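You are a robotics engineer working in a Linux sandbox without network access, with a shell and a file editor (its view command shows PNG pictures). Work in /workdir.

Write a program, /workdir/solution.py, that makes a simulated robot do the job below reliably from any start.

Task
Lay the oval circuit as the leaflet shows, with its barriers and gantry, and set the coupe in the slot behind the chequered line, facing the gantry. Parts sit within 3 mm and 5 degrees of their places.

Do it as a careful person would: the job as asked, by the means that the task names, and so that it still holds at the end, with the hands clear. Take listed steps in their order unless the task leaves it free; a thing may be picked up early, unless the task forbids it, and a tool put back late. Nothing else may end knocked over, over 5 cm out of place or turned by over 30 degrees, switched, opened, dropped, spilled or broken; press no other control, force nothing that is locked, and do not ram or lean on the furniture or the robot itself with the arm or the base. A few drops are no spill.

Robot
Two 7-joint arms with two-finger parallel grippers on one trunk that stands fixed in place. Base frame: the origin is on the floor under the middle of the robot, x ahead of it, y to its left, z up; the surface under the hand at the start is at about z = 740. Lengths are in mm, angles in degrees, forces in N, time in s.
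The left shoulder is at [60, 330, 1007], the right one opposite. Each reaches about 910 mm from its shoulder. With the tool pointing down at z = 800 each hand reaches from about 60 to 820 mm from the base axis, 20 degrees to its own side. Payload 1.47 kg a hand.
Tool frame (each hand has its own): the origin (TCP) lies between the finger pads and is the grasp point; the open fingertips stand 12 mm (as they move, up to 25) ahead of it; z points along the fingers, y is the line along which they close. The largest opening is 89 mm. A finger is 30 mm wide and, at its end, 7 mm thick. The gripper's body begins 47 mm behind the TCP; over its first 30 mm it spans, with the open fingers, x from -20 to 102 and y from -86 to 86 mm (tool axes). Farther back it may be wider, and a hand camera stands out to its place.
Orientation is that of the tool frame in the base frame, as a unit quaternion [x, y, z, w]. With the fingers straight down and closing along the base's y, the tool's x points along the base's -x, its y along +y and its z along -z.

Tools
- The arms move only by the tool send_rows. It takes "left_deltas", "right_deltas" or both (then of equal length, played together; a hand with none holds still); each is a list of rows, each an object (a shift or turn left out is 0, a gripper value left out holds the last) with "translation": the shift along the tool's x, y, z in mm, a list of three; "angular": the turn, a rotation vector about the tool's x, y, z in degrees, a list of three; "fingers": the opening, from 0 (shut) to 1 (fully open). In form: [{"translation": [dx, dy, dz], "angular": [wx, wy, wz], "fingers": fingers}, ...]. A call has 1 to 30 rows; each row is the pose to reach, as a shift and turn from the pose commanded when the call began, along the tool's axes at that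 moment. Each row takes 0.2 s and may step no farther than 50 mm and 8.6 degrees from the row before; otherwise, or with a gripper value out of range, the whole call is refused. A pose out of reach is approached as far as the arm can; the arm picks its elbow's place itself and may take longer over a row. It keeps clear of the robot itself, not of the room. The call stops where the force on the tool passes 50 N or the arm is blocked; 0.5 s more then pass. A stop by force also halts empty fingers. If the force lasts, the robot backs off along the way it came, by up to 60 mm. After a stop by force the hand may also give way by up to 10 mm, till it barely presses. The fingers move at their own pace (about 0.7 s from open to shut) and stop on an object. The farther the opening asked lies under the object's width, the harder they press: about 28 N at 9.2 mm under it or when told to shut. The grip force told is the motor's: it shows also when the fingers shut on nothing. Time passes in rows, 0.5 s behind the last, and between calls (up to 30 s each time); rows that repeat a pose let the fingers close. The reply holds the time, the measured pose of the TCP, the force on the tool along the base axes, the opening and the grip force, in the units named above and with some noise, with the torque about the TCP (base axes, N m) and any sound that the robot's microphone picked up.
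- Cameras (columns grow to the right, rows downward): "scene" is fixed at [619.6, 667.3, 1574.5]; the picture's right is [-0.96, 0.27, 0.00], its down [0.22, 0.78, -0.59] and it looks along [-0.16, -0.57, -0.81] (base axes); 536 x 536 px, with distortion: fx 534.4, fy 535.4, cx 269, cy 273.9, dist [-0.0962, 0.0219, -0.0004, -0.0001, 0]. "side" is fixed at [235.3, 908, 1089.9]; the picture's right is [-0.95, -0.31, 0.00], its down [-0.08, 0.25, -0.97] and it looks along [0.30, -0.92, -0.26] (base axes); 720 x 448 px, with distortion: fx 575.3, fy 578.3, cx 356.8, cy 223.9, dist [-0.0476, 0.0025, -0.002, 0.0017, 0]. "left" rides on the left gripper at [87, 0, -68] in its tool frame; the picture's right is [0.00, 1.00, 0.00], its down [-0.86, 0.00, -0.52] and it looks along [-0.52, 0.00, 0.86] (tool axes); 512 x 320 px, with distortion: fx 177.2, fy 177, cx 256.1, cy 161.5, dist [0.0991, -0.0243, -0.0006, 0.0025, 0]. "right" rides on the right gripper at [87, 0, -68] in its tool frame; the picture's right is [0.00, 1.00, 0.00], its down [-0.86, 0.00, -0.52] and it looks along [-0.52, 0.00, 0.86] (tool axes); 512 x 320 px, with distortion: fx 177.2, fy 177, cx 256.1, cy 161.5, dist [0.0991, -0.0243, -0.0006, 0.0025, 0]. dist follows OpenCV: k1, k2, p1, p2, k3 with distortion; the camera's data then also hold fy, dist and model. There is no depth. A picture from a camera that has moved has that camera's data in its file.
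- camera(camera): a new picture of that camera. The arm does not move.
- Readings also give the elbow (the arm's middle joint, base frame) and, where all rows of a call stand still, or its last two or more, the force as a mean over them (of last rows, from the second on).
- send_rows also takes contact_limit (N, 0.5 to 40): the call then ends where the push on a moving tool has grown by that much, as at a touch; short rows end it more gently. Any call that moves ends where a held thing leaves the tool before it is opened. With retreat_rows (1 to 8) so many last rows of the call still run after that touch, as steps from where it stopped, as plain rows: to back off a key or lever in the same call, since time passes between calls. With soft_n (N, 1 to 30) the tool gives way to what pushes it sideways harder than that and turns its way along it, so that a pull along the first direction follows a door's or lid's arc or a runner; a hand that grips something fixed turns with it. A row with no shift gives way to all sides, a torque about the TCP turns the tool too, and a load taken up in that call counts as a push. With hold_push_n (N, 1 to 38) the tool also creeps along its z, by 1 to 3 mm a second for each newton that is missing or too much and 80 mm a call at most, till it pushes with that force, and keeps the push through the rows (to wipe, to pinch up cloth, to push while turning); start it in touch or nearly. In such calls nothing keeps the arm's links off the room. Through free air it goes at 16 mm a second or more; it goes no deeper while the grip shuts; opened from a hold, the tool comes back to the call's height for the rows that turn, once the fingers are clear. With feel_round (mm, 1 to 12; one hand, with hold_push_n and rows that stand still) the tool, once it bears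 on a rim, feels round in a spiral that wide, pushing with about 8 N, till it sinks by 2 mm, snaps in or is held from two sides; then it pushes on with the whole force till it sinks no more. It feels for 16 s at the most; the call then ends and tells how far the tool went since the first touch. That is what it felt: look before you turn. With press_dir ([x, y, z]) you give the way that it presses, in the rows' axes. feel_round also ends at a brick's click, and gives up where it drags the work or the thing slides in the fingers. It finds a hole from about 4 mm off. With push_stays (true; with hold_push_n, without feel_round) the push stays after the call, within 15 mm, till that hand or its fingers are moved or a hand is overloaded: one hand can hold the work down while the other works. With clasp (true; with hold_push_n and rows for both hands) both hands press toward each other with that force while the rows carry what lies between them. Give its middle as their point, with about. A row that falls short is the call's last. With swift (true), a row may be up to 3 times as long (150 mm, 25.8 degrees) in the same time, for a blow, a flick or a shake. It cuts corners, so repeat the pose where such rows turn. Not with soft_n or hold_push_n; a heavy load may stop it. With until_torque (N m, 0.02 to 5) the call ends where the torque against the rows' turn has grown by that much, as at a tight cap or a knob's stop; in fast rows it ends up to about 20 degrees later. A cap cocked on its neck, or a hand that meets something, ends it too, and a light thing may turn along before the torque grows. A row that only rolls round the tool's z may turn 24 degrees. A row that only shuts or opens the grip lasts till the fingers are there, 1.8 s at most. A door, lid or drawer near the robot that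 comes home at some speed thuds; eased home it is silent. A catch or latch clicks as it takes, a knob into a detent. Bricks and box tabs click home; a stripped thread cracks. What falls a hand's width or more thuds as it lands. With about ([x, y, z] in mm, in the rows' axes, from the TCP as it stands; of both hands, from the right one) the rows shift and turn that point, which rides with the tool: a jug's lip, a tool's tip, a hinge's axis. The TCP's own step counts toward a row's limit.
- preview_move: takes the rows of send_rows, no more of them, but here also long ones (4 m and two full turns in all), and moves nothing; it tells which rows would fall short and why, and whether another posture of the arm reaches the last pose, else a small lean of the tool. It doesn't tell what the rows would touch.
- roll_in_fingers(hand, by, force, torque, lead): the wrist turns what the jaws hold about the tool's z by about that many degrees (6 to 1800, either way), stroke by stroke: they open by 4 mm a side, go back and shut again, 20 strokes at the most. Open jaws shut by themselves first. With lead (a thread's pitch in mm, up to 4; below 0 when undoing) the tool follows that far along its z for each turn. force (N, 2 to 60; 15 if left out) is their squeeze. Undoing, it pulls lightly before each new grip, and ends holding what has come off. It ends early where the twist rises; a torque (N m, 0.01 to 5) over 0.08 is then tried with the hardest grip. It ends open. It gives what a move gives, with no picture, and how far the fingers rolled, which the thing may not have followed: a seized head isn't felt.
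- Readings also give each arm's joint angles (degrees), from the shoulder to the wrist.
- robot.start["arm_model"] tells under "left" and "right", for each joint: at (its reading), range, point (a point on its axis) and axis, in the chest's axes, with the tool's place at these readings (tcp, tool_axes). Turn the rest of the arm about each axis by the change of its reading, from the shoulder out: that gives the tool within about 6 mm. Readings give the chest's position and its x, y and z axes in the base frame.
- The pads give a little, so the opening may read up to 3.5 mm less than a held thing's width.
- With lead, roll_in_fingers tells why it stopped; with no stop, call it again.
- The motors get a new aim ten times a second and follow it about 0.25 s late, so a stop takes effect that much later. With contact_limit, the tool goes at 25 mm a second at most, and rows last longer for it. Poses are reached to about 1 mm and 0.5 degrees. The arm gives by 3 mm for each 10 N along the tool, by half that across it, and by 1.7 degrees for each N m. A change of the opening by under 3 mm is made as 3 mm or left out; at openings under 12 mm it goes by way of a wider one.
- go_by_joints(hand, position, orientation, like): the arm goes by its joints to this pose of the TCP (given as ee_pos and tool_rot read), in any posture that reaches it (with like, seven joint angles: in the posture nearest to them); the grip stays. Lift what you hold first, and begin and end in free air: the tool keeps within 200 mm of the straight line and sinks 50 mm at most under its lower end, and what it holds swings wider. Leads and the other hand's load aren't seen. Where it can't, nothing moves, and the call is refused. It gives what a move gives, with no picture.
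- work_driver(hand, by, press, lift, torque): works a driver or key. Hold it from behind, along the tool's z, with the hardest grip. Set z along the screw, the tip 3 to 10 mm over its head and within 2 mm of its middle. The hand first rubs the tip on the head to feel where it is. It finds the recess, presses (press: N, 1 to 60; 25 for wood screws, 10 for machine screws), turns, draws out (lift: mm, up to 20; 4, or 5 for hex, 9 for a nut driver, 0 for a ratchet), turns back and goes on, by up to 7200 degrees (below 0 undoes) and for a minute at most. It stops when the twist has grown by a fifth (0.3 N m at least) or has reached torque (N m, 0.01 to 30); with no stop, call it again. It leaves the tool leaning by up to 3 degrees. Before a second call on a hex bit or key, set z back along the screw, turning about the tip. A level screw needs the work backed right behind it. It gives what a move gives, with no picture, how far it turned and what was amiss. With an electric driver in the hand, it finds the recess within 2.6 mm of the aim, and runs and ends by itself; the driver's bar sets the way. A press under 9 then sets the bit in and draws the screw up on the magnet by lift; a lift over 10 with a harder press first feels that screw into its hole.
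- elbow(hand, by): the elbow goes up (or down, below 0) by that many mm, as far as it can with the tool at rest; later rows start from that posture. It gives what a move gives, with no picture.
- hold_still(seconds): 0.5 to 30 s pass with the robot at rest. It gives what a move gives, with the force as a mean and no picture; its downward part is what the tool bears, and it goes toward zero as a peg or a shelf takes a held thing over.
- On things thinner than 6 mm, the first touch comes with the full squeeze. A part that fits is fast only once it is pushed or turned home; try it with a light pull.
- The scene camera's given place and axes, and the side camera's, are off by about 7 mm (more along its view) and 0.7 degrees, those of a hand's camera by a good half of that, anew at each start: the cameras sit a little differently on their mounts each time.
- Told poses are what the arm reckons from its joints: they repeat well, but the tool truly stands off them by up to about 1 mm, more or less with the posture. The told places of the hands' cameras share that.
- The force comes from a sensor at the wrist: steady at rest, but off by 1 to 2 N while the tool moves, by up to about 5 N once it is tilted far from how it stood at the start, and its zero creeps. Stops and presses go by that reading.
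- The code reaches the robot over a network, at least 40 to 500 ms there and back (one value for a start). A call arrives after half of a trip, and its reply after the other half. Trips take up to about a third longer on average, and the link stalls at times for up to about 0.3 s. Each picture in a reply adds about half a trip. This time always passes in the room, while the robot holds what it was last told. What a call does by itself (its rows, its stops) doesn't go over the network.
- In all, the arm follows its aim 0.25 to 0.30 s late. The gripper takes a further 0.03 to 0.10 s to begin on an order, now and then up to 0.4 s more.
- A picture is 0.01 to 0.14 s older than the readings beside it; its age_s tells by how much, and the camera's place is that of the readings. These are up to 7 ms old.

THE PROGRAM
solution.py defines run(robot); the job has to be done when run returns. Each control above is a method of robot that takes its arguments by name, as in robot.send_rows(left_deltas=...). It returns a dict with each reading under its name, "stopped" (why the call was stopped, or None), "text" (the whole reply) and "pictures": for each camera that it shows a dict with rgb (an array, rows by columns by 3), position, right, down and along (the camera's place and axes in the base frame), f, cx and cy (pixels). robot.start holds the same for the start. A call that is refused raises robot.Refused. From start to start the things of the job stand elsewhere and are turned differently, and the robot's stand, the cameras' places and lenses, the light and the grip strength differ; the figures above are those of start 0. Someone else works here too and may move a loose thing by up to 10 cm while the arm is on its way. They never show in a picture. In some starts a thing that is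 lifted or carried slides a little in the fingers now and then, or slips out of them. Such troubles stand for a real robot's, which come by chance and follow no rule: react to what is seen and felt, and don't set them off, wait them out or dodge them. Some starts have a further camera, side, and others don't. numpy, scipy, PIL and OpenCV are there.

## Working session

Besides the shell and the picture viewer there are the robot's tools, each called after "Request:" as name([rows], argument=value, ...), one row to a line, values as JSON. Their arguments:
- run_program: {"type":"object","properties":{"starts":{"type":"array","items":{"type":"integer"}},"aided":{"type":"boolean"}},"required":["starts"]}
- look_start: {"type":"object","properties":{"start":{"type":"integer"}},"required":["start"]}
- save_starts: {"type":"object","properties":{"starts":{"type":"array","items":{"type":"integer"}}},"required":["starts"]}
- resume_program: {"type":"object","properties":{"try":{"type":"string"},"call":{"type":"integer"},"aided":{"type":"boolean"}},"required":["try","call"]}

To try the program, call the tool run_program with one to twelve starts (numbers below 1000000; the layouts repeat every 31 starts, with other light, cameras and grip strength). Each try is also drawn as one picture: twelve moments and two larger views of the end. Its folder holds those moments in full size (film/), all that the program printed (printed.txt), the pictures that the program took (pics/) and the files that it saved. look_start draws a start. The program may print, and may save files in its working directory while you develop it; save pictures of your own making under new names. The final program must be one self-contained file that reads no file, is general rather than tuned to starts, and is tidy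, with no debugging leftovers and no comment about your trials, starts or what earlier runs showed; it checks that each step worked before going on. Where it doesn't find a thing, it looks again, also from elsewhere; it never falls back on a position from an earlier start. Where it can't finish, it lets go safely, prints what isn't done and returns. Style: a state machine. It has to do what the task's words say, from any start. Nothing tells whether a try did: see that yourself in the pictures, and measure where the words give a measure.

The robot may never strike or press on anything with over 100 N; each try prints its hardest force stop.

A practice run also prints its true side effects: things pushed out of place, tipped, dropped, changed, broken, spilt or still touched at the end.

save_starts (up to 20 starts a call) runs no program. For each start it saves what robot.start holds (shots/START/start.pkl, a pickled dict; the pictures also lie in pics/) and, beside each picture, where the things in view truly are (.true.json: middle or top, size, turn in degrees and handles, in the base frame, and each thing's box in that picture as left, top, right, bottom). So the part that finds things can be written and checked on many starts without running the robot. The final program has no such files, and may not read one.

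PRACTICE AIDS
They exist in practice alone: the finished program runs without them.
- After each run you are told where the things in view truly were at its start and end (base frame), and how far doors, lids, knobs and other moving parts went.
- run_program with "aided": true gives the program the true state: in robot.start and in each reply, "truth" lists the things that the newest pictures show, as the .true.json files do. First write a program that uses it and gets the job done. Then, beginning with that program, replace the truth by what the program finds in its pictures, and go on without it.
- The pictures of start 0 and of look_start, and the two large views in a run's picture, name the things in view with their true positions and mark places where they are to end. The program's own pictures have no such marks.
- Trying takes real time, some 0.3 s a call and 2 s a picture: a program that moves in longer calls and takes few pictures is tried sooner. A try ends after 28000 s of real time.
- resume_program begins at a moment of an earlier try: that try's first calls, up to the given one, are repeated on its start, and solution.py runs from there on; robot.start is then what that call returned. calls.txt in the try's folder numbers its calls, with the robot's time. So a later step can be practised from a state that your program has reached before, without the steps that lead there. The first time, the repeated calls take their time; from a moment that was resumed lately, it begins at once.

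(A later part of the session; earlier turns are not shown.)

```bash
cd /workdir && ls && wc -l src/*.py && cat src/h_job.py
```

```text
an1.py
base2.py
base_explore.py
build.sh
cal.py
cal5.pkl
cal7.pkl
cal7.py
core.py
d1.py
dev.py
dv.py
ex1.py
ex2.py
ex3.py
geo.py
h1.pkl
h1.py
hold
kin.py
l1.py
leaf.py
m1.py
m2.py
m3.py
mk.sh
mont.py
off.py
p1.py
p2.py
pics
rec.py
rp.py
ruler.py
runs
shots
solution.py
src
src_old1
start0
survey.pkl
t1.py
t2.py
t3.py
tab.py
tune.py
v
   69 src/a_geometry.py
  209 src/b_models.py
  191 src/c_vision.py
  138 src/d_mat.py
  178 src/e_finding.py
  258 src/f_arm.py
  317 src/g_planning.py
  526 src/h_job.py
 1886 total


# ---------------------------------------------------------------- the job

SET = {TERMINAL: 1, CURVE: 4, SHORT: 2, COUPE: 1, GANTRY: 1, BARRIER: 4}
RIM = {CURVE: 10.0, SHORT: 10.0, BARRIER: 8.0, GANTRY: 8.0, COUPE: 5.5}
GUIDE_PIN = np.array([25.0, 0.0, 0.0])
HOVER = 4.0
SURVEY = [(-80, 215, -12), (60, 215, -12), (0, 340, -90), (0, 110, -90)]
SECOND_SURVEY = [(70, 100, -30), (-90, 90, -30), (70, 350, -20), (-80, 360, -20), (-50, 440, -90), (80, 440, -90)]
PARKED = {"left": (380, 450, 1020), "right": (330, -330, 1050)}
IN_HAND = np.array([3, 0.4, 3, 0.5, 5, 0.7])
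JUST_GRIPPED = np.array([3, 1, 0.01, 0.01, 0.01, 2])
JUST_TIPPED = np.array([0.01, 1, 3, 0.01, 0.01, 2])
LAID = np.array([2, 2, 0.01, 0.01, 0.01, 2])
MOST_APPROACHES, MOST_SETBACKS, MOST_INSPECTIONS = 70, 8, 3

Joint = namedtuple("Joint", "point pose")


def about(point, turn):
    return frame(*point) @ turn @ inverse(frame(*point))


def rolled(pose, joints):
    """The pose rolled toward the middle of the wrist's range, so that the camera sees from another side."""
    return pose @ frame(yaw=np.copysign(60, joints[6]))


class Pecks:
    """Where to try a joint next, given where it did not go in."""

    def __init__(self):
        self.grid = np.stack(np.meshgrid(*[np.arange(-3, 3.1, 0.25)] * 2, indexing="ij"), -1)
        self.belief = 1 / (1 + (self.grid ** 2).sum(-1) / 0.8) ** 2.5

    def next(self):
        return self.grid.reshape(-1, 2)[cv2.blur(self.belief, (5, 5), borderType=cv2.BORDER_CONSTANT).argmax()]

    def failed(self, aimed, landed):
        for spot, factor in ((landed, 0.1), (aimed, 0.5)):
            self.belief[np.linalg.norm(self.grid - spot, axis=-1) < 0.7] *= factor


class Job:
    """The state machine: each state does one step, checks it and returns the next state."""

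    def __init__(self, robot):
        self.robot = robot
        self.arms = [Arm(robot, "left"), Arm(robot, "right")]
        self.parked = set()
        self.parts, self.places, self.wanted = [], [], dict(SET)
        self.lost, self.disproved, self.setbacks = [], [], []
        self.planner = self.plan = self.hold = None
        self.approaches = self.inspections = self.retries = 0

    def run(self):
        state = self.locate_mat
        while state:
            trace(self, state)  # dev
            try:
                state = state()
            except Slipped:
                state = self.recover
            except self.robot.Refused as refusal:
                print("A move was refused:", refusal)
                state = self.report if state in (self.abandon, self.finish) else self.abandon

    # ------------------------------------------------------------ moving about

    @staticmethod
    def rise(arm):
        if arm.pose[2, 3] < TRANSIT_HEIGHT - 5:
            arm.move(raised(arm.on_mat(arm.aim), TRANSIT_HEIGHT - arm.pose[2, 3]))

    def park(self, arm):
        if arm not in self.parked:
            self.rise(arm)
            if arm.travel(arm.on_mat(frame(*PARKED[arm.name], yaw=-25 * arm.side) @ DOWN)):
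                self.parked.add(arm)

    def go_over(self, arm, pose):
        """Takes an empty hand to a pose above the mat, with the other hand out of the way."""
        for other in self.arms:
            if other is not arm:
                self.park(other)
        self.parked.discard(arm)
        self.rise(arm)
        return arm.travel(pose)

    def viewpoints(self, spots):
        arms = sorted(self.arms, key=lambda arm: arm in self.parked)
        return [(arm, frame(x, arm.side * y, TRANSIT_HEIGHT, arm.side * yaw) @ DOWN) for arm in arms for x, y, yaw in spots]

    def vantages(self, point):
        """Two poses of a hand from which its camera sees a point from different sides."""
        point = np.clip(point[:2], (-150, -470), (150, 520))
        for back, arm in itertools.product((0, 40, 80, 120), sorted(self.arms, key=lambda arm: arm in self.parked)):
            out = point - apply(inverse(arm.mat), arm.linkage.points[0])[:2]
            x, y = point - back * out / np.linalg.norm(out)
            poses = [frame(x, y, TRANSIT_HEIGHT, np.degrees(np.arctan2(out[1], out[0])) - arm.side * turn) @ DOWN for turn in (25, 100)]
            if reach_cost(arm, poses[0]) < 2:
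                return [(arm, pose) for pose in poses]
        return []

    # ------------------------------------------------------------ keeping track of the parts

    def others(self, part):
        return [other for other in self.parts if other is not part]

    def missing(self):
        counts = {model: count - sum(part.model is model for part in self.parts) for model, count in self.wanted.items()}
        return {model: count for model, count in counts.items() if count > 0}

    def search_area(self, middle=(0, 0), radius=np.inf):
        """The cells of the search raster that lie on the table, beside the leaflet and round a point."""
        x, y, (low, high) = SEARCH_X[:, None], SEARCH_Y, self.planner.leaflet
        return ((x > TABLE_EDGE + 10) & ((x < LEAFLET_FOOT + 20) | (y < low) | (y > high))
                & (np.hypot(x - middle[0], y - middle[1]) < radius))

    def find_missing(self, views):
        for model, count in self.missing().items():
            self.parts += search(model, count, views, self.parts, self.search_area(), disproved=self.disproved)

    def lose(self, part, hints=()):
        """Forgets where a part is, so that it is looked for, first near its last pose."""
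        note('LOSE', part.model.name, six(part.pose))  # dev
        self.parts.remove(part)
        self.lost.append((part, hints))
        self.disproved.append(part)

    def look(self, arm):
        """Takes a picture, and checks that the loose parts that it shows well are still there."""
        view = arm.look()
        for part in [part for part in self.parts if not part.place and np.linalg.norm(part.middle - view.pose[:3, 3]) < 280]:
            views = clear_views(part, [view], self.others(part))
            if views and share_in_view(part, views[0]) > 0.8:
                result = fit(part.model, part.pose, views, LYING if part.toppled else FLAT, (1, 0))
                note('refresh', part.model.name, result.match, step_between(part.pose, result.pose))  # dev
                if result.match < LOOKS[part.model].good - 0.2 or gap_between(part.pose, result.pose)[0] > 6:
                    self.lose(part)
        return view

    def look_from(self, viewpoints):
        return [self.look(arm) for arm, pose in viewpoints if self.go_over(arm, pose)]

    def examine(self, part, views):
        """Measures a part anew; tells whether the views show it, and else has it looked for."""
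        result = measure(part, views, self.others(part))
        note('examine', part.model.name, result.match, round(result.seen), six(result.pose), step_between(part.pose, result.pose))  # dev
        if result.match < LOOKS[part.model].good:
            self.lose(part)
            return False
        part.pose = result.pose
        return True

    # ------------------------------------------------------------ the circuit

    def open_places(self):
        return [place for place in self.places if not any(part.place is place for part in self.parts)]

    def reserved(self):
        return [apply(place.pose, place.model.cloud) for place in self.open_places()]

    def hosts(self, place):
        """The laid pieces of track that a part in this place joins or stands on."""
        track = [part for part in self.parts if part.place and part.place is not place and part.model.ends]
        if not place.model.ends:
            return [part for part in track if gap_between(part.place.pose, place.pose)[0] < 55]
        return [part for part in track if any(gap_between(place.pose @ own, part.place.pose @ end)[0] < 5
                                              for own in place.model.ends for end in part.model.ends)]

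    def joints(self, place):
        """For each host of a place: the point of the part that meets it, and the part's pose that fits there."""
        joints = []
        for host in self.hosts(place):
            points = [end[:3, 3] for end in place.model.ends] or [GUIDE_PIN * (place.model is COUPE)]
            point = min(points, key=lambda point: np.linalg.norm(apply(place.pose, point) - host.middle))
            fitting = host.pose @ inverse(host.place.pose) @ place.pose
            if place.model.ends:
                turn = np.clip(wrap(yaw_of(place.pose) - yaw_of(fitting)), -0.4, 0.4)
                fitting = fitting @ about(point, frame(yaw=turn))
            joints.append(Joint(point, fitting))
        return joints

    def sits_in(self, pose, place):
        """Whether a part in this pose has gone home in a place, judged against the track beside or under it."""
        def near(fitting):
            miss = step_between(fitting, pose)
            return np.hypot(*miss[:2]) < 2.7 and abs(miss[2]) < 2.2 and np.hypot(*miss[3:5]) < 3.2 and abs(miss[5]) < 3.5

        return any(near(joint.pose) for joint in self.joints(place))

    def take_stock(self):
        """Counts the parts that sit in an open place as laid."""
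        for place, part in itertools.product(self.open_places(), self.parts):
            for pose in alike(part.model, part.pose) if part.model is place.model and not part.place else []:
                if self.sits_in(pose, place):
                    part.pose, part.place = levelled(pose, place.pose[2, 3]), place

    def measure_hosts(self, place, view):
        for host in self.hosts(place):
            seen = fit(host.model, host.pose, [view.without(self.others(host))], LAID, (2, 1, 0))
            note('host', host.place.name, seen.match, round(seen.seen), step_between(host.pose, seen.pose)[[0, 1, 5]], step_between(host.place.pose, seen.pose)[[0, 1, 5]])  # dev
            if seen.seen > 3500 and seen.match > 0.5:
                host.pose = seen.pose

    def setback(self, reason):
        """Notes that the plan failed, so that another is preferred."""
        print(f"Setback with a {self.plan.part.model.name}: {reason}")
        note('SETBACK', reason)  # dev
        self.setbacks.append(self.plan)

    def penalty(self, plan):
        """The extra cost of a plan like one that failed, or of one whose camera would look away from the joint."""
        tool = inverse(plan.target @ plan.grip.tool)
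        blind = plan.place and plan.part.model.ends and all(apply(tool, host.middle)[0] < 0 for host in self.hosts(plan.place))
        return 3 * bool(blind) + 4 * sum(failed.arm is plan.arm and failed.grip is plan.grip and failed.part is plan.part
                                         for failed in self.setbacks)

    # ------------------------------------------------------------ the part in the hand

    def load_at(self, point):
        return apply(self.plan.arm.pose @ self.hold, point)

    def bring(self, pose, **options):
        return self.plan.arm.move(pose @ inverse(self.hold), **options)

    def look_at_load(self):
        """Measures how the part sits in the fingers, and its hosts; tells whether its hold is still known well."""
        arm, part, _, _, _, place = self.plan
        view = arm.look()
        part.pose = arm.pose @ self.hold
        result = fit(part.model, part.pose, [view], IN_HAND, (1, 0))
        if result.match < LOOKS[part.model].good:
            result = max(result, fit(part.model, part.pose, [view], 3 * IN_HAND, (3, 2, 1, 0)), key=lambda result: result.match)
        moved = view.pixels(apply(result.pose, part.model.cloud)) - view.pixels(part.cloud)
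        slid = np.linalg.norm(moved, axis=1).mean() > 3
        note('load', result.match, round(result.seen), step_between(part.pose, result.pose), 'px', np.linalg.norm(moved, axis=1).mean())  # dev
        sharp = bool(part.model.ends) and result.match > LOOKS[part.model].good
        if sharp or slid:
            part.pose, self.hold = result.pose, inverse(arm.pose) @ result.pose
        if place:
            self.measure_hosts(place, view)
        return sharp or not slid

    def peck(self, pose, point, clear, depth):
        """Tries spots round a pose of the held part, from clear above it, till its point sinks to that depth under it."""
        arm, pecks, wanted = self.plan.arm, Pecks(), apply(pose, point)
        for _ in range(8):
            offset = pecks.next()
            arm.settle(frame(*offset, clear) @ pose @ inverse(self.hold), apply(self.hold, point), pace=4, contact_limit=8)
            before = self.load_at(point) - wanted  # dev
            arm.lower(self.load_at(point)[2] - wanted[2] + depth, pace=1.5, contact_limit=3)
            miss = self.load_at(point) - wanted
            note('peck', offset, before, miss, bool(arm.stopped), arm.force[2])  # dev
            if miss[2] < -depth / 2:
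                return True
            pecks.failed(offset, miss[:2])
            arm.lower(miss[2] - clear)
        return False

    def feel_for_pin(self, pose):
        """Corrects the coupe's hold by the height at which its guide pin touches the track beside the slot."""
        arm = self.plan.arm
        self.bring(pose @ frame(0, 4.2, HOVER), pace=4, contact_limit=6)
        arm.lower(HOVER + 5, pace=1.5, contact_limit=3)
        error = self.load_at(GUIDE_PIN)[2] - pose[2, 3]
        note('pin', error, arm.force[2], bool(arm.stopped))  # dev
        self.hold = inverse(arm.pose) @ raised(arm.pose @ self.hold, -error)
        arm.lower(-HOVER)

    # ------------------------------------------------------------ states: finding out

    def locate_mat(self):
        """Finds the mat in the first pictures, or in new ones with the arms out of the way."""
        pictures = self.robot.start["pictures"]
        for _ in range(2):
            mat = find_mat([View(picture) for picture in pictures.values()], NOMINAL_MAT, 240, range(-12, 13, 3))
            if mat is not None:
                for arm in self.arms:
                    arm.mat = mat
                return self.survey
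            for arm in self.arms:
                self.park(arm)
            pictures = {name: self.robot.camera(camera=name)["pictures"][name] for name in pictures}
        return self.finish

    def survey(self):
        """Looks over the mat with both hands, which also calibrates their cameras, and finds the parts."""
        views = []
        for spots in (SURVEY, SECOND_SURVEY):
            for arm, pose in self.viewpoints(spots):
                if self.go_over(arm, pose):
                    views += arm.calibration_picture(self.arms, views)
            self.planner = Planner(self.arms, self.parts, find_leaflet(views), self.penalty)
            self.find_missing(views)
            if not self.missing():
                break
        for part in self.parts:
            note('found', part.model.name, six(part.pose))  # dev
            if part.model is TERMINAL:
                part.pose = levelled(part.pose, 0)
                part.place, self.places = Place("terminal track", TERMINAL, part.pose), circuit_places(part.pose)
        return self.choose if self.places else self.finish

    def look_for_missing(self):
        """Looks for lost parts near where they were, then all over the table."""
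        views = []
        while self.lost:
            part, hints = self.lost.pop(0)
            views = self.look_from(self.vantages(part.middle))
            if views and part.model in self.missing():
                self.parts += search(part.model, 1, views, self.parts, self.search_area(part.middle, 150), hints, self.disproved)
        for spots in (SURVEY, SECOND_SURVEY):
            if self.missing():
                views += self.look_from(self.viewpoints(spots))
                self.find_missing(views)
        self.lost = []
        for model, count in self.missing().items():
            print("Not found:", model.name)
            self.wanted[model] -= count
        return self.choose

    def review(self):
        """Looks over the whole mat, in case a part has been moved into the way."""
        self.look_from(self.viewpoints(SURVEY))
        return self.choose

    def choose(self):
        """Plans the next carry for the first place that can be filled."""
        if self.missing():
            return self.look_for_missing
        self.take_stock()
        for place in self.open_places() if self.approaches < MOST_APPROACHES else []:
            if self.hosts(place) and sum(failed.place is place for failed in self.setbacks) < MOST_SETBACKS:
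                self.plan = self.planner.next_carry(place, self.reserved())
                if self.plan:
                    return self.approach
        return self.inspect

    def inspect(self):
        """Checks every laid part once more, and takes up again what is amiss."""
        self.inspections += 1
        terminal = next(part for part in self.parts if part.model is TERMINAL)
        spots = [apply(terminal.pose, (x, y, 0)) for x, y in ((100, -85), (0, -20), (-100, -85))]
        views = self.look_from([viewpoint for spot in spots for viewpoint in self.vantages(spot)])
        for part in [part for part in self.parts if part.place and part is not terminal]:
            if self.examine(part, views) and not self.sits_in(part.pose, part.place):
                note('AMISS', part.place.name)  # dev
                part.place = None
        if not self.open_places() or self.inspections == MOST_INSPECTIONS:
            return self.finish
        self.wanted, self.disproved = dict(SET), []
        return self.review

    # ------------------------------------------------------------ states: picking up

    def approach(self):
        """Measures the planned part from two sides on the way down to it."""
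        arm, part, grip, opening = self.plan[:4]
        self.approaches, self.retries, planned = self.approaches + 1, 0, part.pose
        above = overhead(planned @ grip.entry)
        if not self.go_over(arm, rolled(above, arm.linkage.upright(arm.in_base(above)))):
            self.setback("the hand could not get over it")
            return self.choose
        view = self.look(arm)
        if self.lost:
            return self.choose
        if not arm.move(above, planned @ grip.entry @ frame(z=-32), opening=opening):
            self.setback("the hand could not get down to it")
            return self.choose
        if not self.examine(part, [view, arm.look()]):
            return self.choose
        distance, angle = gap_between(planned, part.pose)
        return self.grasp if distance < 5 and angle < 6 else self.choose

    def grasp(self):
        """Grips the part and measures how it sits in the fingers."""
        arm, part, grip, opening = self.plan[:4]
        entry = part.pose @ grip.entry
        arm.move(entry @ frame(z=-24))
        arm.move(entry, pace=5, contact_limit=6)
        if gap_between(arm.pose, entry)[0] > 3 or not arm.grip(grip.width):
            self.setback("the fingers did not get hold of it")
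            arm.open(opening)
            arm.move(entry @ frame(z=-32), pace=12)
            return self.choose
        miss, closing = step_between(arm.pose @ inverse(grip.entry), part.pose), grip.tool[:3, 1]
        kept = np.r_[miss[:3] - closing * (closing @ miss[:3]), closing * (closing @ miss[3:])]
        self.hold = inverse(grip.tool) @ nudge(kept)
        views = clear_views(part, [arm.look()], self.others(part))
        if not part.toppled:
            result = fit(part.model, arm.pose @ self.hold, views, JUST_GRIPPED if grip.entry is grip.tool else JUST_TIPPED, (1, 0))
            note('hold', arm.opening, result.match, round(result.seen), kept, step_between(arm.pose @ self.hold, result.pose))  # dev
            if result.match > LOOKS[part.model].good:
                self.hold = inverse(arm.pose) @ result.pose
        return self.carry

    def carry(self):
        """Takes the part to above its target."""
        arm, part, grip, _, target, place = self.plan
        if place and gap_between(target, place.pose)[1] > 90:
            self.hold, self.plan = self.hold @ frame(yaw=180), self.plan._replace(target=place.pose)
        end = raised(self.plan.target, RIM[part.model] + HOVER if place else 0) @ inverse(self.hold)
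        path = self.planner.around(part).route(arm, arm.joints, arm.pose, end, load_points(part.model, self.hold, grip.width))
        note('path', len(path or []), max([(pose @ self.hold)[2, 3] for pose in path or []], default=0.0))  # dev
        if not path or not arm.follow(path):
            self.setback("it could not be carried there")
            return self.divert
        if self.look_at_load() or not place:
            return self.enter if place else self.set_down
        print(f"A {part.model.name} slid in the fingers; it is set down and gripped anew.")
        return self.divert

    # ------------------------------------------------------------ states: putting down

    def enter(self):
        """Feels the part into its joints, its pegs or the slot; a piece between two others goes in end by end."""
        part, place = self.plan.part, self.plan.place
        rim = RIM[part.model]
        self.bring(raised(self.joints(place)[0].pose, rim + HOVER), pace=8, contact_limit=6)
        if not self.look_at_load():
            return self.divert
        first, *second = sorted(self.joints(place), key=lambda joint: apply(self.hold, joint.point)[0])
        if part.model is COUPE:
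            self.feel_for_pin(raised(first.pose, rim))
        if not second:
            return self.press_home if self.peck(raised(first.pose, rim), first.point, 2.5, 3.0) else self.retry
        lean = frame(pitch=3.5 * np.sign(first.point[0]))
        entered = all(self.peck(raised(joint.pose, rim) @ about(joint.point, lean), joint.point, clear, 2.4)
                      for joint, clear in ((first, 2.5), (second[0], 1.7)))
        return self.press_home if entered else self.retry

    def press_home(self):
        """Lowers the part the rest of the way, and feels whether it gets all the way down."""
        arm, part, place = self.plan.arm, self.plan.part, self.plan.place
        home = place.pose[2, 3]
        if part.model is not COUPE:
            here = arm.on_mat(arm.aim) @ self.hold
            self.bring(levelled(here, min(here[2, 3], home + 6.5)), pace=2, contact_limit=5)
        if part.model.ends and not arm.stopped:
            arm.settle(raised(place.pose, 2.0) @ inverse(self.hold), pace=1.5, contact_limit=8)
        arm.lower(self.load_at(np.zeros(3))[2] - home + 1.5, pace=1.2, contact_limit=3)
        note('seat', step_between(place.pose, arm.pose @ self.hold), arm.force, bool(arm.stopped))  # dev
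        return self.release if self.load_at(np.zeros(3))[2] < home + (4 if part.model is COUPE else 2.5) else self.retry

    def retry(self):
        """Lifts a part that did not go in, to try once more or to set it aside."""
        arm, part, place = self.plan.arm, self.plan.part, self.plan.place
        arm.lower(self.load_at(np.zeros(3))[2] - place.pose[2, 3] - RIM[part.model] - HOVER, pace=4)
        self.retries += 1
        if self.retries < 2:
            return self.enter
        self.setback("it did not go in")
        return self.divert

    def divert(self):
        """Changes the plan to setting the part down in a free spot, or else right where it is."""
        arm, part, grip = self.plan[:3]
        self.retries += 1
        spot = self.planner.way_aside(arm, part, self.hold, grip.width, self.reserved()) if self.retries < 5 else None
        self.plan = self.plan._replace(target=self.under_load() if spot is None else spot, place=None)
        return self.set_down if spot is None else self.carry

    def under_load(self):
        pose = self.plan.arm.pose @ self.hold
        return raised(pose, -apply(pose, self.plan.part.model.corners)[:, 2].min() - MAT_THICKNESS)

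    def set_down(self):
        """Lowers the part till it rests on what is under it."""
        if self.bring(raised(self.plan.target, 8), pace=8, contact_limit=6):
            self.bring(raised(self.plan.target, -1.5), pace=1.5, contact_limit=3)
        return self.release

    def release(self):
        """Lets go and draws the fingers back."""
        arm, part, grip, _, _, place = self.plan
        part.pose = levelled(arm.pose @ self.hold, place.pose[2, 3] if place else 0)
        arm.open(self.planner.around(part).best_opening(arm.pose, grip.width, (7, 2.5))[1])
        arm.move(arm.on_mat(arm.aim) @ frame(z=-32), pace=12)
        return self.check

    def check(self):
        """Measures the part from two sides on the way up from it."""
        arm, part, place = self.plan.arm, self.plan.part, self.plan.place
        views, above = [arm.look()], overhead(arm.on_mat(arm.aim) @ frame(z=32))
        arm.move(above, rolled(above, arm.joints))
        views.append(arm.look())
        if self.examine(part, views) and place:
            self.measure_hosts(place, views[0])
            self.take_stock()
        if place and part.place is not place:
            self.setback("it does not sit in its place")
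        return self.review if self.retries > 2 else self.choose

    def recover(self):
        """Takes the hand away from a part that slipped out of it, and has the part looked for."""
        arm, part, grip = self.plan[:3]
        print(f"A {part.model.name} slipped out of the fingers.")
        part.pose = arm.pose @ self.hold
        hints = [levelled(tool @ self.hold, z) for tool in arm.last_stretch() for z in (0, TRACK_HEIGHT)]
        self.lose(part, hints)
        self.disproved.remove(part)
        arm.open(grip.width + 5)
        arm.move(arm.on_mat(arm.aim) @ frame(z=-32), pace=12)
        return self.choose

    # ------------------------------------------------------------ states: ending

    def abandon(self):
        """Sets down what a hand holds."""
        if self.plan and self.plan.arm.loaded:
            self.plan = self.plan._replace(target=self.under_load(), place=None)
            self.set_down()
            self.release()
        return self.finish

    def finish(self):
        for arm in self.arms:
            self.park(arm)
        return self.report

    def report(self):
        left = [place.name for place in self.open_places()] if self.places else ["the whole circuit"]
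        print("Not done: " + ", ".join(left) if left else "The circuit is laid and the coupe is in its slot.")
```

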